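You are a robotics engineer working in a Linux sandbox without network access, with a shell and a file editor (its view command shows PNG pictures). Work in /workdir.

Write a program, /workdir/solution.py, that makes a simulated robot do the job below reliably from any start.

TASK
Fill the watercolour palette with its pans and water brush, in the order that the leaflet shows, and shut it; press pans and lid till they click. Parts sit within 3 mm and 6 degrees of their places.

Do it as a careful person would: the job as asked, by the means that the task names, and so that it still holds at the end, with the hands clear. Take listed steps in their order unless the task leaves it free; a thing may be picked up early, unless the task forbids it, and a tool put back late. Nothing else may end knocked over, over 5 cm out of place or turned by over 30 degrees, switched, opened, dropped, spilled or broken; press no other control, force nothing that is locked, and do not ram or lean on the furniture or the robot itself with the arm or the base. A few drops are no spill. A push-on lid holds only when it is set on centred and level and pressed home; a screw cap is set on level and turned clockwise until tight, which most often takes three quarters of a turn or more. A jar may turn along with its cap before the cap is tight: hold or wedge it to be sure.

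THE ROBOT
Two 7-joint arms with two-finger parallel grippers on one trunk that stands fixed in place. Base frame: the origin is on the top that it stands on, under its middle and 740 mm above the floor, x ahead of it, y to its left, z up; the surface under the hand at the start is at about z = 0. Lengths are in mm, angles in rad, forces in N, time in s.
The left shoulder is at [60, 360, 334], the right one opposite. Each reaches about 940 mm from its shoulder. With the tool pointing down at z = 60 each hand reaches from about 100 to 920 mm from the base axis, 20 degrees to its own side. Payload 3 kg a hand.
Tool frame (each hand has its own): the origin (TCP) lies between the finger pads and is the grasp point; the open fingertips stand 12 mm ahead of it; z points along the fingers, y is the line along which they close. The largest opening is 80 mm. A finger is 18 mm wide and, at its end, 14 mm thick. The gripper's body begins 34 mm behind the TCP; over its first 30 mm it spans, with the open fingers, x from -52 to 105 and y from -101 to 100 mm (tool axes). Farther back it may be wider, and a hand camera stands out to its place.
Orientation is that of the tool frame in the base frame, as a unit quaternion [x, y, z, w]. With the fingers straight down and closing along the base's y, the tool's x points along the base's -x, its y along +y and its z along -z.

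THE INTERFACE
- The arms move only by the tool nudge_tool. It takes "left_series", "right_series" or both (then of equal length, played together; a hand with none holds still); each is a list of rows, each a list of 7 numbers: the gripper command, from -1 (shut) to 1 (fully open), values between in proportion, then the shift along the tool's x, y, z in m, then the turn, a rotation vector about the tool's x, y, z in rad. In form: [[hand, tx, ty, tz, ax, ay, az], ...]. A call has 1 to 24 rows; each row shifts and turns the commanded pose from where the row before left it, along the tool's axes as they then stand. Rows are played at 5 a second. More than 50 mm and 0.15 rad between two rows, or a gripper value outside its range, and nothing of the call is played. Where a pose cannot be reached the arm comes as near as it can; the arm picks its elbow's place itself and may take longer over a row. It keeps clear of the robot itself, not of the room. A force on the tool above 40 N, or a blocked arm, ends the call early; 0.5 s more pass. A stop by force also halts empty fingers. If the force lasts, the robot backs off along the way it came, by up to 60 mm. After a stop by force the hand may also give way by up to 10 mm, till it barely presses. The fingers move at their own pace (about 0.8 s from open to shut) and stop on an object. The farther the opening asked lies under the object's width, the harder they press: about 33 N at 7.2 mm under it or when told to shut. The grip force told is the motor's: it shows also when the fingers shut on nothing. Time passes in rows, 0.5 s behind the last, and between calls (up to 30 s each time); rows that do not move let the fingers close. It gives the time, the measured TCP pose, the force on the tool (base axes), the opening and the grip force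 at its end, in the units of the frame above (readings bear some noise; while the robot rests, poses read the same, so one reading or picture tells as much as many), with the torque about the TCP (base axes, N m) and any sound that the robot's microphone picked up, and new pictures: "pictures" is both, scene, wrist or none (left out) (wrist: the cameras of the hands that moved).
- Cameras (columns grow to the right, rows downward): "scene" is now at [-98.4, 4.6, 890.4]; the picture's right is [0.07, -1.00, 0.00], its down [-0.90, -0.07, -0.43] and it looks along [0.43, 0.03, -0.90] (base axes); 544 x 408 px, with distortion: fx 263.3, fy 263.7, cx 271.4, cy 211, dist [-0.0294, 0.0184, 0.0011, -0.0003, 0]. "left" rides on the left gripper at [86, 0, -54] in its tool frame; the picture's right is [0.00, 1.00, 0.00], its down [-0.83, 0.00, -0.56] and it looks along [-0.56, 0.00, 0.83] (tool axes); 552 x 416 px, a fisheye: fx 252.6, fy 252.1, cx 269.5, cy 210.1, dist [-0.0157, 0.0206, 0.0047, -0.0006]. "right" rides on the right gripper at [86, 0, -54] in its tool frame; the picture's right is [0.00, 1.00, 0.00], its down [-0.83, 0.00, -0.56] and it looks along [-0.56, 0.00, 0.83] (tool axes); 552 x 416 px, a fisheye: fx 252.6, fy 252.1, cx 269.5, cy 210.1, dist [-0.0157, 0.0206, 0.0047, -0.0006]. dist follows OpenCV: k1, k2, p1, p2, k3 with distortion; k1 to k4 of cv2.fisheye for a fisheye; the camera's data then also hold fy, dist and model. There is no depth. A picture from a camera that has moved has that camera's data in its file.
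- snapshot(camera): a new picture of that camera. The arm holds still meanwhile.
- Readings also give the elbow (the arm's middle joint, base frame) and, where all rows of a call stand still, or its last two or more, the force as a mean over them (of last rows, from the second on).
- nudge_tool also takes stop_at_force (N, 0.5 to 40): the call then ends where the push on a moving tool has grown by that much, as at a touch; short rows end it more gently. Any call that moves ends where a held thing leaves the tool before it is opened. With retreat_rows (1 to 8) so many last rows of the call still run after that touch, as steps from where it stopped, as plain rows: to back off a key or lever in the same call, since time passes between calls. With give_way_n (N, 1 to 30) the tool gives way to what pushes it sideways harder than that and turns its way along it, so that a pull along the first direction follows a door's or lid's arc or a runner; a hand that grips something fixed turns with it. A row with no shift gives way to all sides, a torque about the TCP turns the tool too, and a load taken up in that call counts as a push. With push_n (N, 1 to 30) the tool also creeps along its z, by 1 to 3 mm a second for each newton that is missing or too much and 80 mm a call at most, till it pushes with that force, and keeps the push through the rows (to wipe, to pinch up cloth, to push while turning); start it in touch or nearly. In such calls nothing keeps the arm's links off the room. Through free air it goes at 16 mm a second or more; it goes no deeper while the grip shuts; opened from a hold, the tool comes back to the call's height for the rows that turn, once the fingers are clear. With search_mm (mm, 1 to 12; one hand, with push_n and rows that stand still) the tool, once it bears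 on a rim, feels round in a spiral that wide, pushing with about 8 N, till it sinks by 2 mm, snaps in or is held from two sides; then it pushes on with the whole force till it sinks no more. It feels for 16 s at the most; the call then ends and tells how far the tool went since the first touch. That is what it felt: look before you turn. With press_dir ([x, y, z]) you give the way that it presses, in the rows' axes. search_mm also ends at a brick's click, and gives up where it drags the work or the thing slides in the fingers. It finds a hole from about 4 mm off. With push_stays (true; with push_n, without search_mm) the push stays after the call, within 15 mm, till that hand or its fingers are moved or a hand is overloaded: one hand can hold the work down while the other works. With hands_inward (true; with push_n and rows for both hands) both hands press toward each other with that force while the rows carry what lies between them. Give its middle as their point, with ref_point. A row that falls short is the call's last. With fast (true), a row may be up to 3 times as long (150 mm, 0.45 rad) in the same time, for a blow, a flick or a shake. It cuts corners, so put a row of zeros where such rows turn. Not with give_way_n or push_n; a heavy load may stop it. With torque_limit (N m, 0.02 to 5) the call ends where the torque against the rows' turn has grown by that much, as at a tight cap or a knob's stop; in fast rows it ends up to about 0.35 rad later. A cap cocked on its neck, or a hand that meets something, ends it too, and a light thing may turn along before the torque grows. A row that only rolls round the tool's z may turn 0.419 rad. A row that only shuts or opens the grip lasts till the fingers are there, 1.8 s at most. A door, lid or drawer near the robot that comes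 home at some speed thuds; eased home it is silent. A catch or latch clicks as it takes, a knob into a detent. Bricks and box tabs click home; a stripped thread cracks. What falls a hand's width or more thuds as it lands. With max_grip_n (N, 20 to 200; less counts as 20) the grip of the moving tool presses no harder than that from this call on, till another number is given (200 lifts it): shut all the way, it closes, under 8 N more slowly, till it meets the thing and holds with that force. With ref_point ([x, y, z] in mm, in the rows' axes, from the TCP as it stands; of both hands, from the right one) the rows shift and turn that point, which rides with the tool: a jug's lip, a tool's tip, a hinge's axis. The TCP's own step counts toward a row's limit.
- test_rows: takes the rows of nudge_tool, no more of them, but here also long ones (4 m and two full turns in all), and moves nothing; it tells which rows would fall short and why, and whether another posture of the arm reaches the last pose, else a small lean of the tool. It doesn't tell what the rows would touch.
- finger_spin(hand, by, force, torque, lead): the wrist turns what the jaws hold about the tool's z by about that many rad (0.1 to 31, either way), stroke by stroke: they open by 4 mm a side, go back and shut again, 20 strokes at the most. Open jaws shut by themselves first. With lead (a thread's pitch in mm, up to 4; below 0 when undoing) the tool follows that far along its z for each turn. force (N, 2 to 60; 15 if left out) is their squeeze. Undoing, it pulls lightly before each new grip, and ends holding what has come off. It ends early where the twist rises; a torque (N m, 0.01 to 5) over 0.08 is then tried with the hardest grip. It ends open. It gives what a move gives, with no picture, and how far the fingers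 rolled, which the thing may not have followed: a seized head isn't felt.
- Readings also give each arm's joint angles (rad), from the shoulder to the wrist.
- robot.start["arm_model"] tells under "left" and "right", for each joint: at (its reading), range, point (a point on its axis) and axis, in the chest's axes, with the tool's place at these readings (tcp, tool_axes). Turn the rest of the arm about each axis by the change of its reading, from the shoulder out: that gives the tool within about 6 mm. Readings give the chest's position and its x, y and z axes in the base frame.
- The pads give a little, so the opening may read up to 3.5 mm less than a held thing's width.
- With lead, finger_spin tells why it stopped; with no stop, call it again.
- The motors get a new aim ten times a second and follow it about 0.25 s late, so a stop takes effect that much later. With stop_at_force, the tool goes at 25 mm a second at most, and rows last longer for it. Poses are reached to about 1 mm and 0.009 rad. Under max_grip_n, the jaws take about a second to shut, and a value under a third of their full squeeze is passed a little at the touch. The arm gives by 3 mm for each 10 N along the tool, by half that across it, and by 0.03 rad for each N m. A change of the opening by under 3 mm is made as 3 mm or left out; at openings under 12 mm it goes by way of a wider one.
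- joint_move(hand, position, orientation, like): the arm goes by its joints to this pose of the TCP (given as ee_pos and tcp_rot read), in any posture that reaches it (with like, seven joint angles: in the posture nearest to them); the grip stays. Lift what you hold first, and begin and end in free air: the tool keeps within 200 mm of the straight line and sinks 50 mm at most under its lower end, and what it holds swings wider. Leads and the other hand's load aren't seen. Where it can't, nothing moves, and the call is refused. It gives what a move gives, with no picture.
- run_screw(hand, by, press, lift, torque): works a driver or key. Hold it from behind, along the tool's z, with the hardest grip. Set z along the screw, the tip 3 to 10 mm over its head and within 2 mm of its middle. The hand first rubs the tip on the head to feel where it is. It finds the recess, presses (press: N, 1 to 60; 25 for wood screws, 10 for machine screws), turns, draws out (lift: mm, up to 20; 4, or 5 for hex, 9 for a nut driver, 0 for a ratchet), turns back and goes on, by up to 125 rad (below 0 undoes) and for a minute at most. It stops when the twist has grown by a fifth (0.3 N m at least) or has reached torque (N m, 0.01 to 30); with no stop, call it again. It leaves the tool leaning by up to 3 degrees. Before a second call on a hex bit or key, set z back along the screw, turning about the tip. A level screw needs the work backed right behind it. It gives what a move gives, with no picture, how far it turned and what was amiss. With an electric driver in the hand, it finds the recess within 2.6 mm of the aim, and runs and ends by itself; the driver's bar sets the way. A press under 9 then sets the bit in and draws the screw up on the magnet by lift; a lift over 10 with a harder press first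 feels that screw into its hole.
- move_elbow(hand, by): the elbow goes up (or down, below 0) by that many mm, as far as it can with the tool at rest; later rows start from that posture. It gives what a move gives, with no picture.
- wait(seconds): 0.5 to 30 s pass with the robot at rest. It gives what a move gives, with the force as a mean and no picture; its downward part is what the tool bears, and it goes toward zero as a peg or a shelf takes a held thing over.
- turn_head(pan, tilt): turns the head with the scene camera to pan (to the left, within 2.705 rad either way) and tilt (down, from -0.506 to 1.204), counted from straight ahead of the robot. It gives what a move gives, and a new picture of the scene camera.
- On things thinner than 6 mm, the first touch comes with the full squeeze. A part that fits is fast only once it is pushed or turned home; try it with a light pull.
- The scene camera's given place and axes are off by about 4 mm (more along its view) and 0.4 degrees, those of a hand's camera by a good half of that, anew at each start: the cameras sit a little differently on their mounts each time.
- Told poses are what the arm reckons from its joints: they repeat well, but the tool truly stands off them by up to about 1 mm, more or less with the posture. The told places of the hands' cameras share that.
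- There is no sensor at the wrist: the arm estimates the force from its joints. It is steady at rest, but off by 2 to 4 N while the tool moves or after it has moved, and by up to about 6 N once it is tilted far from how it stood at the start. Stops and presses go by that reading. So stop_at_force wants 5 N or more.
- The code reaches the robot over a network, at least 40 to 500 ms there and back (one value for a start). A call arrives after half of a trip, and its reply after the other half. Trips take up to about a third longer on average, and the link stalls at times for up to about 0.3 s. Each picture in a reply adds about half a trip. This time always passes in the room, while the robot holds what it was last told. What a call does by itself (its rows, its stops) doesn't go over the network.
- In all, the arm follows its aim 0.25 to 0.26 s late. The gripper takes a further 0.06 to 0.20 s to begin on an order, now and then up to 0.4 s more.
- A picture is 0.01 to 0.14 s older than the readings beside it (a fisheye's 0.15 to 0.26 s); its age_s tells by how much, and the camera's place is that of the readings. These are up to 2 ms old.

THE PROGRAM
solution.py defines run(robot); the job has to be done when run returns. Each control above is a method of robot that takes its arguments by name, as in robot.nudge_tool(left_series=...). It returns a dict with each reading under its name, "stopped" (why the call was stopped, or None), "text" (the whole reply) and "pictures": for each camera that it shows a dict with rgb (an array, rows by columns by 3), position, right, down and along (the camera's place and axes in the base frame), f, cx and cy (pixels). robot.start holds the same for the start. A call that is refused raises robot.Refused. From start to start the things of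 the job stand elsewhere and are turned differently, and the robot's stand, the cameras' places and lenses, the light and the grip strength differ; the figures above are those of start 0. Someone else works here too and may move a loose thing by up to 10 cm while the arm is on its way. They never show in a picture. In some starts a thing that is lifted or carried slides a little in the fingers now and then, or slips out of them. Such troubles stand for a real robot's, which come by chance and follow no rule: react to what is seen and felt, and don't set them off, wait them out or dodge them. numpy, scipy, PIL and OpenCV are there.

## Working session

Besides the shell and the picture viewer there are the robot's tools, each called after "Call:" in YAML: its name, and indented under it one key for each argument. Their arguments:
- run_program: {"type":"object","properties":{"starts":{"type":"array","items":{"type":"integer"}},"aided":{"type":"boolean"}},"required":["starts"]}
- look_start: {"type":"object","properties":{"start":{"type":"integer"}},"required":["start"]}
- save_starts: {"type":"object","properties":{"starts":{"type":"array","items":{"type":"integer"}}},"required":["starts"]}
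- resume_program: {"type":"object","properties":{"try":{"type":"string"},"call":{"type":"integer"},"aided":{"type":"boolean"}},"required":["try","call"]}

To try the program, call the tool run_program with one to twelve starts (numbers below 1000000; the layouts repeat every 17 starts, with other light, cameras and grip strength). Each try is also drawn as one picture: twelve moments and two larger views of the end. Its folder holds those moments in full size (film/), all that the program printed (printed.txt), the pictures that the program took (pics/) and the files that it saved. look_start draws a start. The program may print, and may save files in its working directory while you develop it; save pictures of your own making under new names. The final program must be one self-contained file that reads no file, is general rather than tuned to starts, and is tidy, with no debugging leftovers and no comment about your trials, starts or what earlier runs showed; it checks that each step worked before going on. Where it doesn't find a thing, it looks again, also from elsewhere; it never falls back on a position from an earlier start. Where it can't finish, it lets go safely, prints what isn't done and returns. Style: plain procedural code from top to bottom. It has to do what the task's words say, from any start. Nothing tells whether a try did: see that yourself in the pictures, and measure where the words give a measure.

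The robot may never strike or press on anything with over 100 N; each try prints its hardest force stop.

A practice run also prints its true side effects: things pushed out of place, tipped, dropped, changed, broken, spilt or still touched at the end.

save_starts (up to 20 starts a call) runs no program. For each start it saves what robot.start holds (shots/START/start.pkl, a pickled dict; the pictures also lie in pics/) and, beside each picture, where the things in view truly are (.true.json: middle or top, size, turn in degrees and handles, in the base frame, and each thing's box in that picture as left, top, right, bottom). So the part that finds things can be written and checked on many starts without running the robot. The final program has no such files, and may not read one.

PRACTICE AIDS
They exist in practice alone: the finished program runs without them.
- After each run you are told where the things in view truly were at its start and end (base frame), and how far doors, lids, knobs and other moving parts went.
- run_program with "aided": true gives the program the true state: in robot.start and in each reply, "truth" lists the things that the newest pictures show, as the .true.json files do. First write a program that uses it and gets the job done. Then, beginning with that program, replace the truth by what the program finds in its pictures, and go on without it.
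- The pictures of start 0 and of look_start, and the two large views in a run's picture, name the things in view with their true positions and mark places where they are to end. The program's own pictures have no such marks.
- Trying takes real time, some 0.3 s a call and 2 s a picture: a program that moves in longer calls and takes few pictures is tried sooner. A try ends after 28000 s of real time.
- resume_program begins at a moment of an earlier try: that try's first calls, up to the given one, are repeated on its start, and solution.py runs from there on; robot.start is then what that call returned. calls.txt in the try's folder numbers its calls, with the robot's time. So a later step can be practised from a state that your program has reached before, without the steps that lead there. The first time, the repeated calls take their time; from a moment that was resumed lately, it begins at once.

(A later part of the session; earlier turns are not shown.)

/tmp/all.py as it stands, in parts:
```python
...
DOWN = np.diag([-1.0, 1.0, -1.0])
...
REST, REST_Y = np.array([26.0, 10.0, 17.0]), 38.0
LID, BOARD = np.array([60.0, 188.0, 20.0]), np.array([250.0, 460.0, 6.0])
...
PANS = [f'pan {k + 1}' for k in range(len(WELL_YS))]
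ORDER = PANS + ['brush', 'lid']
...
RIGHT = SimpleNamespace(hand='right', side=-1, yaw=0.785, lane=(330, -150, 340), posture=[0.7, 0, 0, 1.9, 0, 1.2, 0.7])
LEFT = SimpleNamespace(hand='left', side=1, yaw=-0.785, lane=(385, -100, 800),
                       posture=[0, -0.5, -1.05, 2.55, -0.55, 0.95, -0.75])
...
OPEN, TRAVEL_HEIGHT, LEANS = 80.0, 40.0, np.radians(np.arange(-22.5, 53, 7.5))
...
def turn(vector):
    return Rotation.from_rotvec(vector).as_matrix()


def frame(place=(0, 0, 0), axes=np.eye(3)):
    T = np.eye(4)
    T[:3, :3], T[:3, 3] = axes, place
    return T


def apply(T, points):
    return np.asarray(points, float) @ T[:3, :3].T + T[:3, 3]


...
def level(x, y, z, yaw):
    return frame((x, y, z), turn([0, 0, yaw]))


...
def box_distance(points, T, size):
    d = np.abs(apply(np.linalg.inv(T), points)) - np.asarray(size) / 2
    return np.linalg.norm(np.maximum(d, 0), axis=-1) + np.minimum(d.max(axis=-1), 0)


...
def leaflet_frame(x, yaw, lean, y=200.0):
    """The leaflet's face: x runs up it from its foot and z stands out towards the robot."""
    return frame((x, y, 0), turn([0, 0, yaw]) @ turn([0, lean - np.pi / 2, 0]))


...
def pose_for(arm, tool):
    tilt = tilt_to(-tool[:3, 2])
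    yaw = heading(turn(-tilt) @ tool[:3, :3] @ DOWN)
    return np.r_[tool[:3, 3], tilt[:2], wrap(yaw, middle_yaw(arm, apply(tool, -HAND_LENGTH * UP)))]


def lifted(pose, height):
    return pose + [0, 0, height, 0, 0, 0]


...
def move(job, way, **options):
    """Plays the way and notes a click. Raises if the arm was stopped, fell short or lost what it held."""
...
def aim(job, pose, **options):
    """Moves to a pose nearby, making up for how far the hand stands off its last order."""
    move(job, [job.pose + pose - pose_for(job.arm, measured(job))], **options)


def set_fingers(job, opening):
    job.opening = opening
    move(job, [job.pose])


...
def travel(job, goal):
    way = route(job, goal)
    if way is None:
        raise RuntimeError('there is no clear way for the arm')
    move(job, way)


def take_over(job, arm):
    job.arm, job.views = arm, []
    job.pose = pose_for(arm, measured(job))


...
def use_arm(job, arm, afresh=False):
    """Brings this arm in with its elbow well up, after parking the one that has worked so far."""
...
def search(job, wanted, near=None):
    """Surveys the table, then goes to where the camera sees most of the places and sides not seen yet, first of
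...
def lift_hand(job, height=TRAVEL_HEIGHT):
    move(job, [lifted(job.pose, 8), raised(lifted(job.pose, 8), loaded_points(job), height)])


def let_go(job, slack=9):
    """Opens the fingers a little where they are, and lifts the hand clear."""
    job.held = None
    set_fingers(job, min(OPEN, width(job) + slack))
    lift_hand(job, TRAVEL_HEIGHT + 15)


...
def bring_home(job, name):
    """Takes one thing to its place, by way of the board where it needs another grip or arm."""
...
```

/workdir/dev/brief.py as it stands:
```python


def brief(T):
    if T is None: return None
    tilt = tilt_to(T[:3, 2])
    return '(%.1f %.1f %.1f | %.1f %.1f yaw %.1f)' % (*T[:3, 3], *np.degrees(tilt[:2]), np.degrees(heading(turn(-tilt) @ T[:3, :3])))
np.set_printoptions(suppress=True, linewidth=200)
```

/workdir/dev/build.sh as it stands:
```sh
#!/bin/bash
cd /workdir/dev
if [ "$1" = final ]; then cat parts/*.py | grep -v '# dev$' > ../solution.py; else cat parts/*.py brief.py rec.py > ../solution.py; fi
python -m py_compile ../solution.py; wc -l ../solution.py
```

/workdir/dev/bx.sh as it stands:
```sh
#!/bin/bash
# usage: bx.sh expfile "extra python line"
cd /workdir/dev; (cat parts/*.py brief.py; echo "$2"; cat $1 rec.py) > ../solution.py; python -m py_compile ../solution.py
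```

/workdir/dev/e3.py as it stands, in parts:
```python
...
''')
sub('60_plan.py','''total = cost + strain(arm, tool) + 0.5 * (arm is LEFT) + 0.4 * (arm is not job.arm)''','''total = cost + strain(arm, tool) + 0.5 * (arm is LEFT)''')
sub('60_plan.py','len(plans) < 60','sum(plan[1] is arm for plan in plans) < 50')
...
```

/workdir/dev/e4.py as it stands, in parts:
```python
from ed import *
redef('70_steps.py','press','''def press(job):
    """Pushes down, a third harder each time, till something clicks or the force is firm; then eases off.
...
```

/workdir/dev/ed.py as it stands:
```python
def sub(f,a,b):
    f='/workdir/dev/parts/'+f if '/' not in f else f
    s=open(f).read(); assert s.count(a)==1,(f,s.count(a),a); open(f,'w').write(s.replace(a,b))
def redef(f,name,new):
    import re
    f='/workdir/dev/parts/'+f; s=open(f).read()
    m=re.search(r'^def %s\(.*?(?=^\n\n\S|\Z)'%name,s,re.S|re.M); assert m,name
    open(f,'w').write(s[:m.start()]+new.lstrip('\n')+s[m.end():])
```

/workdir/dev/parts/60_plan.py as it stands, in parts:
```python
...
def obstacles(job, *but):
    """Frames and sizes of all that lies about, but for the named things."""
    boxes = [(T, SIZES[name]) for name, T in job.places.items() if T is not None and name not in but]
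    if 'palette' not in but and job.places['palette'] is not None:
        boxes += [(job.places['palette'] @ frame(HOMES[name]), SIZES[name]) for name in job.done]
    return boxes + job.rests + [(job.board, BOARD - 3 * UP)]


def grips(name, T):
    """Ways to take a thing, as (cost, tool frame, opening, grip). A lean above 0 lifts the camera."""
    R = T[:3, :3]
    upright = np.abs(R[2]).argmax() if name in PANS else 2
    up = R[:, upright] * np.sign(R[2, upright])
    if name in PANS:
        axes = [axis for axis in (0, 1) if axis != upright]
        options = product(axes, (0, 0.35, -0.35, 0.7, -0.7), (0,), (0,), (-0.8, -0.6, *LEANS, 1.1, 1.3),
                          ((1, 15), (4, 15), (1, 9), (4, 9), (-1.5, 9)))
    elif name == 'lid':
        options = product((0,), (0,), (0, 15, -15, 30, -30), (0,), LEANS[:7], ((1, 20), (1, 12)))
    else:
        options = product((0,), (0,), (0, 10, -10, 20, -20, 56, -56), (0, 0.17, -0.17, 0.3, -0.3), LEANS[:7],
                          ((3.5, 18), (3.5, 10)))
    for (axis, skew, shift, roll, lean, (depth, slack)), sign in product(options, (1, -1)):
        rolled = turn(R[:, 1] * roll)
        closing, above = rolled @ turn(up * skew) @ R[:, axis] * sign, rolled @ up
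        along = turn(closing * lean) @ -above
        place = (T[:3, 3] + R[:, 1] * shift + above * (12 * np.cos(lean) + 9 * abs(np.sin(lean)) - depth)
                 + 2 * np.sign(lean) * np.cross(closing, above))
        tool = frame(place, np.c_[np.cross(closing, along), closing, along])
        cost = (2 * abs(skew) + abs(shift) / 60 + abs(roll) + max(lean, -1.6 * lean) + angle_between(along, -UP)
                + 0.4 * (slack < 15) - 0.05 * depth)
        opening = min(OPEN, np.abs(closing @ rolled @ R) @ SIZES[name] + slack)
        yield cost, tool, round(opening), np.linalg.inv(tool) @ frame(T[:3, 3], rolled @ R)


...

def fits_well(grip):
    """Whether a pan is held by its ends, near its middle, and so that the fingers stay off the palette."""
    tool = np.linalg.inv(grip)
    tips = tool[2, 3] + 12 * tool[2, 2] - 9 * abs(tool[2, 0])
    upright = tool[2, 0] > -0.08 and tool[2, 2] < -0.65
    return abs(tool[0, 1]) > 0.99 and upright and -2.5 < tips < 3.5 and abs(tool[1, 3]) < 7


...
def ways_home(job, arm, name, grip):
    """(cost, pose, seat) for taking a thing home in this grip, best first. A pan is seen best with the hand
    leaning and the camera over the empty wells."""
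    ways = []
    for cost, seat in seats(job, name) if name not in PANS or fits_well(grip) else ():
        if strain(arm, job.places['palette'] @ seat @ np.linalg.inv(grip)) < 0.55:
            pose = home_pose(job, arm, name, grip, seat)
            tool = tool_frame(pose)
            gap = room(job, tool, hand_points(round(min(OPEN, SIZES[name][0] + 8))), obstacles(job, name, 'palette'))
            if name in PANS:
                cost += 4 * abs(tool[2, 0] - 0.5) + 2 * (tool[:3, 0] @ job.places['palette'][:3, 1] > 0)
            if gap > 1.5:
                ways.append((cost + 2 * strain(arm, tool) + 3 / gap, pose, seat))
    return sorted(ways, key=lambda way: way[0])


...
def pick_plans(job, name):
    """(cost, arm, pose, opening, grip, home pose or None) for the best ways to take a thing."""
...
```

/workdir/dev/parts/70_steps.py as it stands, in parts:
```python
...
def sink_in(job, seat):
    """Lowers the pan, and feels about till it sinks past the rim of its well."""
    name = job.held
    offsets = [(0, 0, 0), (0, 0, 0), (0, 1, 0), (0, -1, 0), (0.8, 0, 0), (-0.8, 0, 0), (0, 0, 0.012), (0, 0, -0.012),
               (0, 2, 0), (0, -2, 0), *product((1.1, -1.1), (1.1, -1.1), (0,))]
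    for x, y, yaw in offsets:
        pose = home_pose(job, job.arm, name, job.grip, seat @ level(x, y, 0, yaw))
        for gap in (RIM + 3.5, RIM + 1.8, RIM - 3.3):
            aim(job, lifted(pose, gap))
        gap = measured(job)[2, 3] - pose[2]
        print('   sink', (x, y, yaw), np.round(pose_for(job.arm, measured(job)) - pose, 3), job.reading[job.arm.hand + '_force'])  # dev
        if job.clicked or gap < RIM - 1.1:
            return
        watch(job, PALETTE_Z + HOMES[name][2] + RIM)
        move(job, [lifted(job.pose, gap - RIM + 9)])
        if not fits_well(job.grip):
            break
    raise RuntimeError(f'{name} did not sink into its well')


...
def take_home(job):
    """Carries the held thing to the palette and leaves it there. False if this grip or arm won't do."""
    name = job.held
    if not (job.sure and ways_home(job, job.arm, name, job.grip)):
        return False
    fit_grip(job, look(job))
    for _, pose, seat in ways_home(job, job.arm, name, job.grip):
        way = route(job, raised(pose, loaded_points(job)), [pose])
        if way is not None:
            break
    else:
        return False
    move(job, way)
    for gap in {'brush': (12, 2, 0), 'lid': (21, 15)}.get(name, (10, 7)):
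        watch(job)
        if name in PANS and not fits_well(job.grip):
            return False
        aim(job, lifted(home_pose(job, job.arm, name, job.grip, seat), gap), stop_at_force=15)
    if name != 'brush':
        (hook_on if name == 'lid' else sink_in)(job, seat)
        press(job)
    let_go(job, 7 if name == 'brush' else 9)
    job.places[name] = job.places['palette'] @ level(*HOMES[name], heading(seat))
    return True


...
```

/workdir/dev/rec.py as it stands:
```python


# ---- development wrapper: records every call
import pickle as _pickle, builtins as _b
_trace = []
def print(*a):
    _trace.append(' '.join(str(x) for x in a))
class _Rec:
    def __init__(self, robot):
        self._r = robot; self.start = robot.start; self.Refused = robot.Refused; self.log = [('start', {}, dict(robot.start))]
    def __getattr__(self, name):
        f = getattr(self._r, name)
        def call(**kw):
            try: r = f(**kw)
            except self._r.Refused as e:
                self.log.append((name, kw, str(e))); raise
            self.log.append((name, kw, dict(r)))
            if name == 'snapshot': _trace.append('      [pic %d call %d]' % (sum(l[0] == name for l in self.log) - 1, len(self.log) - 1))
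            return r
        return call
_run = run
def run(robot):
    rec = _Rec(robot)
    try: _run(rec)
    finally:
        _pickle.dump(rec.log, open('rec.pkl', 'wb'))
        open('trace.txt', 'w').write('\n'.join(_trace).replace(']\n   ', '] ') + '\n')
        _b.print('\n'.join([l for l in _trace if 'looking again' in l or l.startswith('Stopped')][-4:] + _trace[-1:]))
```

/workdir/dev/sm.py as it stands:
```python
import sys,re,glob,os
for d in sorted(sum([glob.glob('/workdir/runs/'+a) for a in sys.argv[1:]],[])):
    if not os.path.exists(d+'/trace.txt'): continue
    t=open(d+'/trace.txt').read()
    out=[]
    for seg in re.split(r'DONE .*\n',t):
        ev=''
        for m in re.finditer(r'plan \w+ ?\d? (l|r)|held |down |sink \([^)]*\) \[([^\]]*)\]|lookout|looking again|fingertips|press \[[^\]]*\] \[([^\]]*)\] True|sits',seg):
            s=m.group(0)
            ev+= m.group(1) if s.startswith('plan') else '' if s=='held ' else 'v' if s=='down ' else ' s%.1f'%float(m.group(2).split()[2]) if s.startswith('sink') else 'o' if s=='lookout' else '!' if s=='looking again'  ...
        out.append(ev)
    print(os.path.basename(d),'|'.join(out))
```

```bash
cd /workdir/dev; python3 - <<'E'
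from ed import *
sub('60_plan.py',"""        options = product((0,), (0,), (0, 15, -15, 30, -30), (0,), LEANS[:7], ((1, 20), (1, 12)))
""","""        options = product((0,), (0,), (0, 15, -15, 30, -30, 50, -50, 65, -65, 80, -80), (0,), LEANS[:7],
                          ((1, 20), (1, 12), (-2.6, 6)))
""")
sub('60_plan.py',"""                + 0.4 * (slack < 15) - 0.05 * depth)""","""                + 0.4 * (slack < 15) + 3 * (slack < 8) - 0.05 * depth)""")
redef('60_plan.py','fits_well','''def fits_well(name, grip):
    """Whether a thing can be pressed home in this grip. The lid must be held near its middle; so must a pan, by
    its ends and with the fingers staying off the palette."""
    tool = np.linalg.inv(grip)
    if name not in PANS:
        return name == 'brush' or abs(tool[1, 3]) < 40
    tips = tool[2, 3] + 12 * tool[2, 2] - 9 * abs(tool[2, 0])
    upright = tool[2, 0] > -0.08 and tool[2, 2] < -0.65
    return abs(tool[0, 1]) > 0.99 and upright and -2.5 < tips < 3.5 and abs(tool[1, 3]) < 7
''')
sub('60_plan.py',"if name not in PANS or fits_well(grip) else ()","if fits_well(name, grip) else ()")
sub('70_steps.py',"        if not fits_well(job.grip):","        if not fits_well(name, job.grip):")
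sub('70_steps.py',"        if name in PANS and not fits_well(job.grip):","        if not fits_well(name, job.grip):")
E
grep -n fits_well parts/*; cat > t44.py <<'E'
from lib import *
import time
rng=np.random.default_rng(1)
job=SimpleNamespace(leaflet=leaflet_frame(525,0,0.4),regrips=0,tried=[],barred=[])
bad=0;n=0;t0=time.time();kinds={}
while n<70:
    px,py=[(260,390),(260,290),(260,190),(210,140)][rng.integers(4)]
    job.board=level(px+80,py,3,0); job.done=ORDER[:8]
    job.rests=[(level(px+176,py+y,14.5,0),REST) for y in (REST_Y,-REST_Y)]
    d=rng.uniform(20,100); a=rng.uniform(0,2*np.pi)
    T=level(px+100+d*np.cos(a),py+d*np.sin(a),16,0)
    job.places={'palette':level(px,py,11,0),'lid':T}
    pts=apply(T,np.array(list(product(np.linspace(-.5,.5,7),np.linspace(-.5,.5,30),(-0.3,))))*LID)
    gap=min(box_distance(pts,*b).min() for b in obstacles(job,'lid')[:-1])
    if gap<2 or gap>22: continue
    n+=1
    p=pick_plans(job,'lid')
    if not p: bad+=1; print('none',px,py,(T[:2,3]-[px+100,py]).round(),round(gap))
    else:
        k=(int(abs(round(np.linalg.inv(p[0][4])[1,3]/10)*10)),p[0][3],p[0][5] is not None); kinds[k]=kinds.get(k,0)+1
print(bad,n,kinds,(time.time()-t0)/n)
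E
python3 t44.py
```

```text
parts/60_plan.py:49:def fits_well(name, grip):
parts/60_plan.py:78:    for cost, seat in seats(job, name) if fits_well(name, grip) else ():
parts/70_steps.py:237:        if not fits_well(name, job.grip):
parts/70_steps.py:278:        if not fits_well(name, job.grip):
none 260 390 [-31.  -1.] 9
none 260 390 [-31.  12.] 9
2 70 {(30, 80, True): 9, (50, 80, False): 1, (80, 80, False): 9, (0, 66, True): 9, (20, 80, True): 7, (0, 80, False): 5, (0, 80, True): 20, (30, 66, True): 1, (80, 66, False): 1, (20, 80, False): 1, (60, 80, False): 3, (70, 80, False): 1, (30, 80, False): 1} 0.6333732332502092
```

```bash
cd /workdir/dev; cat > exp_rest.py <<'E'


def run(robot):
    job = SimpleNamespace(robot=robot, reading=robot.start, arm=RIGHT, opening=OPEN, mounts={}, drift=np.zeros(3),
                          clicked=False, leaflet=None, board=None, hues=None, rests=[], held=None, done=ORDER[:NDONE],
                          places=dict.fromkeys(['palette', *ORDER[NDONE:]]), tried=[], barred=[], regrips=0)
    job.hues = dict(zip(PANS, np.radians([50, 24, 1, -27, -93, -145, 121]))); job.barrel_first = True
    job.board = level(BOARD_X, BOARD_Y, 3, 0); job.leaflet = leaflet_frame(BOARD_X + 185, 0, 0.4)
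    job.rests = [(level(BOARD_X + 96, BOARD_Y, 24, 0) @ frame((0, y, -9.5)), REST) for y in (REST_Y, -REST_Y)]
    take_over(job, RIGHT)
    lift_hand(job, 100)
    try:
        search(job, list(job.places))
        for name in ORDER[NDONE:NEND]:
            bring_home(job, name)
    except RuntimeError as trouble:
        print(f'Stopped: {trouble}')
E
./bx.sh exp_rest.py 'BOARD_X, BOARD_Y, NDONE, NEND = 340, 190, 1, 9'
```

```text
(no output)
```

Call:
resume_program:
  try: "041_start242"
  call: 126
  aided: true

```text
start 242: the program ran to its end; ended at 571 s after 382 calls; force stops 0; side effects: none; picture: runs/042_start242/film.png
truly, at the start (base frame, mm): water brush middle [436.0, 190.0, 24.0], turned -180.0 degrees; watercolour pan middle [412.0, -50.0, 10.0], turned 28.0 degrees; watercolour pan middle [261.0, 56.0, 12.0], turned 62.0 degrees; watercolour pan middle [420.0, 32.0, 12.0], turned 114.0 degrees; watercolour pan middle [398.0, 360.0, 12.0], turned 168.0 degrees; watercolour pan middle [226.0, -1.0, 12.0], turned -1.0 degrees; watercolour pan middle [404.0, 419.0, 12.0], turned 57.0 degrees; watercolour pan middle [476.0, 98.0, 10.0], turned 125.0 degrees; palette lid middle [360.0, 190.0, 16.0], turned -90.0 degrees; pocket palette leaflet middle [612.0, 109.0, 133.0], turned -92.0 degrees; small board middle [340.0, 190.0, 12.0], turned -90.0 degrees; watercolour palette middle [260.0, 190.0, 11.0], turned -90.0 degrees
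truly, at the end (base frame, mm): water brush middle [244.0, 193.0, 18.0], turned -180.0 degrees; watercolour pan middle [268.0, 266.0, 18.0], turned 90.0 degrees; watercolour pan middle [268.0, 241.0, 18.0], turned 90.0 degrees; watercolour pan middle [268.0, 216.0, 18.0], turned 90.0 degrees; watercolour pan middle [268.0, 191.0, 18.0], turned 90.0 degrees; watercolour pan middle [268.0, 166.0, 18.0], turned -90.0 degrees; watercolour pan middle [268.0, 141.0, 18.0], turned -90.0 degrees; watercolour pan middle [268.0, 116.0, 18.0], turned 90.0 degrees; palette lid middle [260.0, 191.0, 19.0], turned -90.0 degrees; watercolour palette middle [260.0, 191.0, 11.0], turned -90.0 degrees; small board middle [340.0, 191.0, 12.0], turned -90.0 degrees; pocket palette leaflet middle [612.0, 109.0, 133.0], turned -92.0 degrees; yellow t-shirt middle [310.0, -248.0, 18.0], its own corners (two of the hem, then the upper outer ends) [[355.0, -184.0, 1.0], [324.0, -123.0, 2.0], [250.0, -194.0, 44.0], [391.0, -178.0, 16.0]], the middle of its top edge [319.0, -333.0, 34.0], 29% lying open
pan 5: it slipped out of the fingers; looking again
DONE lid 570.5
```

```bash
cd /workdir/dev; python3 sm.py '042*'; grep -a "lid\|DONE" ../runs/042_start242/trace.txt | sed 's/  */ /g' | cut -c1-190 | head -24
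```

```text
042_start242 F|rvr s2.6 c17|r s1.6 c17|r!r s1.4 c18|r s5.8 s1.6 c17|rvr s1.1 c18|r|r c9|
 refit lid 0 True (324.2 135.3 14.1 | 0.0 -2.9 yaw 0.1)
DONE pan 2 196.6
plan lid right 3.31 [323.82 85.34 25.13 0. -0.05 1.57] 80 None
 [pic 5 call 42] refit lid 0.81 False (323.6 132.3 19.2 | -1.4 -0.7 yaw -0.3)
 [pic 6 call 45] refit lid 0.7 False (324.6 134.4 15.8 | 0.3 0.1 yaw 0.2)
 held lid 59.5 True (-0.0 -49.6 10.8 | 180.0 -0.0 yaw 90.0)
down lid [359.86 140.42 27.85 0. -0. 1.57] [pic 7 call 56] refit lid 0.73 False (359.8 191.6 15.4 | 0.2 -0.0 yaw -0.1)
DONE pan 3 256.7
DONE pan 4 296.7
 refit lid 0.84 False (358.8 192.8 14.8 | 0.1 -0.4 yaw -0.0)
DONE pan 5 380.8
DONE pan 6 429.7
DONE pan 7 493.9
DONE brush 530.6
plan lid right 0.18 [358.76 192.79 25.77 0. -0.01 1.57] 80 [260.4 193.13 30.07 0. 0. 1.57] [pic 55 call 342] refit palette 0.82 False (260.3 193.5 10.6 | 0.2 0.2 yaw -0.1)
 [pic 56 call 346] refit lid 0.9 False (359.9 192.9 14.8 | 0.1 -0.0 yaw -0.2)
 [pic 57 call 349] refit lid 0.82 False (359.9 192.7 14.7 | 0.1 -0.0 yaw -0.2)
 held lid 59.5 True (-0.0 -0.0 11.4 | -179.8 0.0 yaw 90.0)
 [pic 58 call 354] grip lid 0.68 117 (0.0 -0.1 0.4 | -0.3 0.0 yaw 0.1)
 [pic 59 call 358] grip lid 0.81 139 (0.0 0.0 0.2 | 0.0 0.0 yaw 0.0)
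 [pic 60 call 361] grip lid 0.68 117 (-0.0 -0.1 -0.0 | -0.0 0.0 yaw 0.0)
 [pic 61 call 382] refit lid 0.77 False (259.1 191.3 18.4 | 0.1 0.0 yaw -0.0)
 sits lid (-0.1 0.4 -0.3 | -0.1 -0.1 yaw 0.1)
DONE lid 570.5
```

```bash
cd /workdir/dev; cat > exp_pal.py <<'E'


def shove(job, dx, dy, dyaw):
    use_arm(job, RIGHT)
    P = job.places['palette']
    job.opening = OPEN
    pose = pose_for(RIGHT, P @ frame((0, 0, 10), turn([0, 0, np.pi / 2]) @ DOWN))
    travel(job, lifted(pose, 35)); aim(job, pose); set_fingers(job, 0)
    move(job, [lifted(job.pose, 1.5), lifted(job.pose, 1.5) + [dx, dy, 0, 0, 0, dyaw], job.pose + [dx, dy, 0, 0, 0, dyaw]])
    let_go(job)
    print('SHOVED')


def run(robot):
    job = SimpleNamespace(robot=robot, reading=robot.start, arm=RIGHT, opening=OPEN, mounts={}, drift=np.zeros(3),
                          clicked=False, leaflet=None, board=None, hues=None, rests=[], held=None, done=[],
                          places=dict.fromkeys(['palette', 'lid', 'brush', *PANS]))
    try:
        take_over(job, RIGHT)
        move(job, [np.r_[350, job.pose[1:]]])
        take_over(job, LEFT)
        search(job, list(job.places))
        job.rests = [(job.places['brush'] @ frame((0, y, -9.5)), REST) for y in (REST_Y, -REST_Y)]
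        for name in ORDER:
            if name in SHOVES:
                shove(job, *SHOVES[name])
            bring_home(job, name)
    except (RuntimeError, robot.Refused) as trouble:
        print(f'Stopped: {trouble}')
E
./bx.sh exp_pal.py 'SHOVES = {"pan 1": (0, 12, 0.0), "pan 3": (8, -22, 0.08), "pan 5": (-5, 25, -0.1), "pan 7": (5, -60, 0.0), "brush": (0, 50, 0.1), "lid": (-8, -45, -0.15)}'
```

```text
(no output)
```

Call:
run_program:
  starts: [255,264]
  aided: true

```text
start 255: the program ran to its end; ended at 964 s after 762 calls; force stops 0; side effects: none; picture: runs/043_start255/film.png
truly, at the start (base frame, mm): water brush middle [436.0, 140.0, 24.0], turned -180.0 degrees; watercolour pan middle [235.0, -87.0, 12.0], turned 156.0 degrees; watercolour pan middle [228.0, 308.0, 12.0], turned 96.0 degrees; watercolour pan middle [244.0, -33.0, 12.0], turned -159.0 degrees; watercolour pan middle [396.0, 329.0, 12.0], turned -135.0 degrees; watercolour pan middle [355.0, -3.0, 12.0], turned -105.0 degrees; watercolour pan middle [446.0, 296.0, 12.0], turned 103.0 degrees; watercolour pan middle [436.0, 247.0, 12.0], turned -98.0 degrees; palette lid middle [360.0, 140.0, 16.0], turned -90.0 degrees; pocket palette leaflet middle [613.0, 56.0, 133.0], turned -91.0 degrees; small board middle [340.0, 140.0, 12.0], turned -90.0 degrees; watercolour palette middle [260.0, 140.0, 11.0], turned -90.0 degrees
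truly, at the end (base frame, mm): water brush middle [243.0, 103.0, 18.0], turned 175.0 degrees; watercolour pan middle [274.0, 175.0, 18.0], turned 85.0 degrees; watercolour pan middle [271.0, 150.0, 18.0], turned 85.0 degrees; watercolour pan middle [269.0, 125.0, 18.0], turned -94.0 degrees; watercolour pan middle [267.0, 100.0, 18.0], turned 85.0 degrees; watercolour pan middle [265.0, 75.0, 18.0], turned -95.0 degrees; watercolour pan middle [263.0, 50.0, 18.0], turned 85.0 degrees; watercolour pan middle [261.0, 25.0, 18.0], turned -95.0 degrees; palette lid middle [259.0, 101.0, 19.0], turned -95.0 degrees; watercolour palette middle [259.0, 101.0, 11.0], turned -95.0 degrees; small board middle [340.0, 141.0, 12.0], turned -90.0 degrees; pocket palette leaflet middle [613.0, 56.0, 133.0], turned -91.0 degrees; yellow t-shirt middle [310.0, -298.0, 18.0], its own corners (two of the hem, then the upper outer ends) [[355.0, -234.0, 1.0], [324.0, -174.0, 2.0], [250.0, -244.0, 44.0], [391.0, -228.0, 16.0]], the middle of its top edge [318.0, -383.0, 34.0], 29% lying open
pan 5: the palette has been moved; looking again
pan 7: the palette has been moved; looking again
brush: the palette has been moved; looking again
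lid: the palette has been moved; looking again
DONE lid 963.0

start 264: the program ran to its end; ended at 795 s after 732 calls; force stops 0; side effects: none; picture: runs/043_start264/film.png
truly, at the start (base frame, mm): water brush middle [436.0, 240.0, 24.0], turned -180.0 degrees; watercolour pan middle [220.0, 41.0, 12.0], turned -45.0 degrees; watercolour pan middle [463.0, 382.0, 12.0], turned 113.0 degrees; watercolour pan middle [281.0, 80.0, 12.0], turned 143.0 degrees; watercolour pan middle [349.0, 466.0, 12.0], turned -176.0 degrees; watercolour pan middle [460.0, 105.0, 12.0], turned 86.0 degrees; watercolour pan middle [346.0, 389.0, 12.0], turned 37.0 degrees; watercolour pan middle [379.0, 103.0, 12.0], turned 68.0 degrees; palette lid middle [360.0, 240.0, 16.0], turned -90.0 degrees; pocket palette leaflet middle [620.0, 181.0, 133.0], turned -87.0 degrees; small board middle [340.0, 240.0, 12.0], turned -90.0 degrees; watercolour palette middle [260.0, 240.0, 11.0], turned -90.0 degrees
truly, at the end (base frame, mm): water brush middle [241.0, 200.0, 18.0], turned 176.0 degrees; watercolour pan middle [272.0, 273.0, 18.0], turned -94.0 degrees; watercolour pan middle [270.0, 248.0, 18.0], turned 86.0 degrees; watercolour pan middle [268.0, 223.0, 18.0], turned 86.0 degrees; watercolour pan middle [266.0, 198.0, 18.0], turned 86.0 degrees; watercolour pan middle [265.0, 173.0, 18.0], turned 86.0 degrees; watercolour pan middle [263.0, 148.0, 18.0], turned -93.0 degrees; watercolour pan middle [261.0, 123.0, 18.0], turned 86.0 degrees; palette lid middle [258.0, 199.0, 19.0], turned -94.0 degrees; watercolour palette middle [258.0, 199.0, 11.0], turned -94.0 degrees; small board middle [340.0, 241.0, 12.0], turned -90.0 degrees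; pocket palette leaflet middle [620.0, 181.0, 133.0], turned -87.0 degrees; yellow t-shirt middle [310.0, -198.0, 18.0], its own corners (two of the hem, then the upper outer ends) [[355.0, -134.0, 1.0], [324.0, -73.0, 2.0], [250.0, -144.0, 44.0], [391.0, -128.0, 16.0]], the middle of its top edge [319.0, -283.0, 34.0], 29% lying open
pan 5: the palette has been moved; looking again
pan 7: the palette has been moved; looking again
brush: the palette has been moved; looking again
lid: the palette has been moved; looking again
DONE lid 794.4
```

```bash
cd /workdir/dev; python3 sm.py '043*'; for s in 255 264; do grep -ao "SHOVED\|DONE.*\|[a-z 0-9]*: .*looking again\|refit palette [0-9.]* True.*\|Stopped.*" ../runs/043_start$s/trace.txt | cut -c1-110; done
```

```text
043_start255 r s4.6 s3.9 s4.2 s3.8 s4.0 s3.9 s3.9 s4.2 s3.6 s4.1 s4.1 s4.0 s3.9 s3.9!vr s1.2 c19|rvr s1.4 c17|r!vr s1.7 c19|r s0.7|r!vr s1.3 c15|r s1.7 c18|r!vr s1.5 c16|r!vr|r!r c15|
043_start264 r!vr s2.1 c19|lvr s1.4 c16|r!vr s1.3 c24|l s1.7 c16|rvr!vr s1.2 c18|r s1.4 c13|r!vr s1.7 c22|r!vrF|r!r c12|
refit palette 0 True (259.9 140.4 11.4 | -0.1 0.3 yaw -0.0)
SHOVED
pan 1: pan 1 did not sink into its well; looking again
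refit palette 0.3 True (259.7 152.8 11.1 | -0.0 0.4 yaw -0.1)
DONE pan 1 240.9
DONE pan 2 316.1
SHOVED
refit palette 0.03 True (269.8 131.6 10.9 | 0.2 0.1 yaw 4.1)
pan 3: the palette has been moved; looking again
DONE pan 3 431.4
DONE pan 4 475.7
SHOVED
refit palette 0.37 True (265.4 156.9 11.5 | 0.1 -0.1 yaw -1.6)
pan 5: the palette has been moved; looking again
DONE pan 5 588.4
DONE pan 6 633.5
SHOVED
pan 7: the palette has been moved; looking again
DONE pan 7 747.3
SHOVED
refit palette 0.0 True (270.4 148.0 11.3 | 0.1 0.0 yaw 3.8)
brush: the palette has been moved; looking again
DONE brush 868.8
SHOVED
lid: the palette has been moved; looking again
DONE lid 963.0
refit palette 0 True (258.9 239.9 11.4 | -0.2 0.1 yaw 0.1)
SHOVED
refit palette 0.39 True (259.3 252.2 10.7 | 0.3 -0.1 yaw 0.1)
pan 1: the palette has been moved; looking again
DONE pan 1 131.2
DONE pan 2 208.4
SHOVED
refit palette 0.15 True (266.9 231.8 11.0 | 0.2 0.2 yaw 4.7)
pan 3: the palette has been moved; looking again
DONE pan 3 303.3
DONE pan 4 355.3
SHOVED
refit palette 0.34 True (262.6 256.1 10.9 | 0.1 -0.1 yaw -0.8)
pan 5: the palette has been moved; looking again
DONE pan 5 470.5
DONE pan 6 510.1
SHOVED
refit palette 0.0 True (268.0 196.9 12.0 | 0.1 0.1 yaw -0.6)
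pan 7: the palette has been moved; looking again
DONE pan 7 601.0
SHOVED
refit palette 0.05 True (267.7 247.4 10.7 | 0.1 -0.0 yaw 5.2)
brush: the palette has been moved; looking again
DONE brush 714.3
SHOVED
lid: the palette has been moved; looking again
DONE lid 794.4
```

```bash
cd /workdir/dev; ./build.sh; sed -n '/DONE pan 1/,/DONE pan 2/p' ../runs/041_start250/trace.txt | sed 's/  */ /g' | cut -c1-170 | grep -av "^ press"
```

```text
1618 ../solution.py
DONE pan 1 79.3
plan pan 2 right 1.45 [423.11 326.43 25.48 0.3 -0.26 4. ] 45 [269.21 241.38 31.57 -0.39 0. 1.58] [pic 11 call 69] refit pan 2 1.0 False (426.8 329.6 12.1 | -0.0 0.0 yaw -
 [pic 12 call 72] refit pan 2 1.0 False (426.9 329.5 12.1 | -0.0 0.0 yaw -40.9)
 held pan 2 28.9 True (0.0 -1.9 13.7 | -157.9 -0.0 yaw -90.0)
 [pic 13 call 77] grip pan 2 1.0 40 (-0.0 0.1 0.0 | -0.1 0.0 yaw 0.0)
 [pic 14 call 81] grip pan 2 1.0 40 (-0.0 -0.1 -0.0 | 0.0 0.0 yaw 0.0)
 refit palette 0.78 False (261.4 189.4 10.8 | 0.1 -0.0 yaw 0.2)
 [pic 15 call 84] grip pan 2 1.0 40 (-0.0 -0.0 0.0 | -0.0 0.0 yaw 0.0)
 refit palette 0.78 False (261.5 189.8 10.4 | 0.1 -0.2 yaw 0.1)
 sink (0, 0, 0) [-0.163 -0.06 1.278 0.005 -0. 0.004] [0.4, -0.1, 0.3] press [268.2, 241.7, 33.7] [ 0.2 -1.5 4.5] False
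 [pic 16 call 102] refit palette 0.74 False (261.5 190.0 10.7 | 0.1 0.1 yaw 0.2)
 refit pan 2 0.6 False (270.0 237.0 29.7 | -0.0 0.0 yaw -179.4)
plan pan 2 right 1.25 [269.95 238.99 43.55 -0.52 -0.01 1.58] 45 [269.12 241.99 31.6 -0.52 -0. 1.57] [pic 17 call 108] refit pan 2 0.94 False (269.5 239.6 18.1 | -0.0 0.0 
 [pic 18 call 111] refit pan 2 0.81 False (269.2 239.9 18.2 | 0.0 -0.0 yaw -179.2)
 held pan 2 28.9 True (0.0 -1.9 14.0 | -150.1 -0.0 yaw -90.0)
 [pic 19 call 116] grip pan 2 1.0 40 (0.0 0.1 0.0 | -0.0 -0.0 yaw -0.0)
 [pic 20 call 120] grip pan 2 1.0 40 (0.0 -0.0 0.0 | -0.0 -0.0 yaw -0.0)
 refit palette 0.83 False (261.3 189.6 11.2 | -0.1 0.1 yaw 0.2)
 [pic 21 call 123] grip pan 2 1.0 40 (0.0 -0.0 0.0 | -0.1 -0.0 yaw -0.0)
 refit palette 0.77 False (261.2 189.8 10.7 | -0.0 -0.1 yaw 0.2)
 sink (0, 0, 0) [-0.064 0.518 1.114 0.004 -0.003 -0.001] [-0.3, -1.4, 3.6] press [268.1, 242.5, 33.9] [ 0. -3.1 6.2] False
 [pic 22 call 141] refit palette 0.77 False (261.6 189.9 10.7 | -0.1 0.1 yaw 0.3)
 refit pan 2 0.64 False (269.4 238.9 21.6 | -0.0 0.0 yaw -179.9)
 sits pan 2 (0.2 -1.0 4.0 | 0.1 -0.1 yaw 179.9)
DONE pan 2 165.0
```

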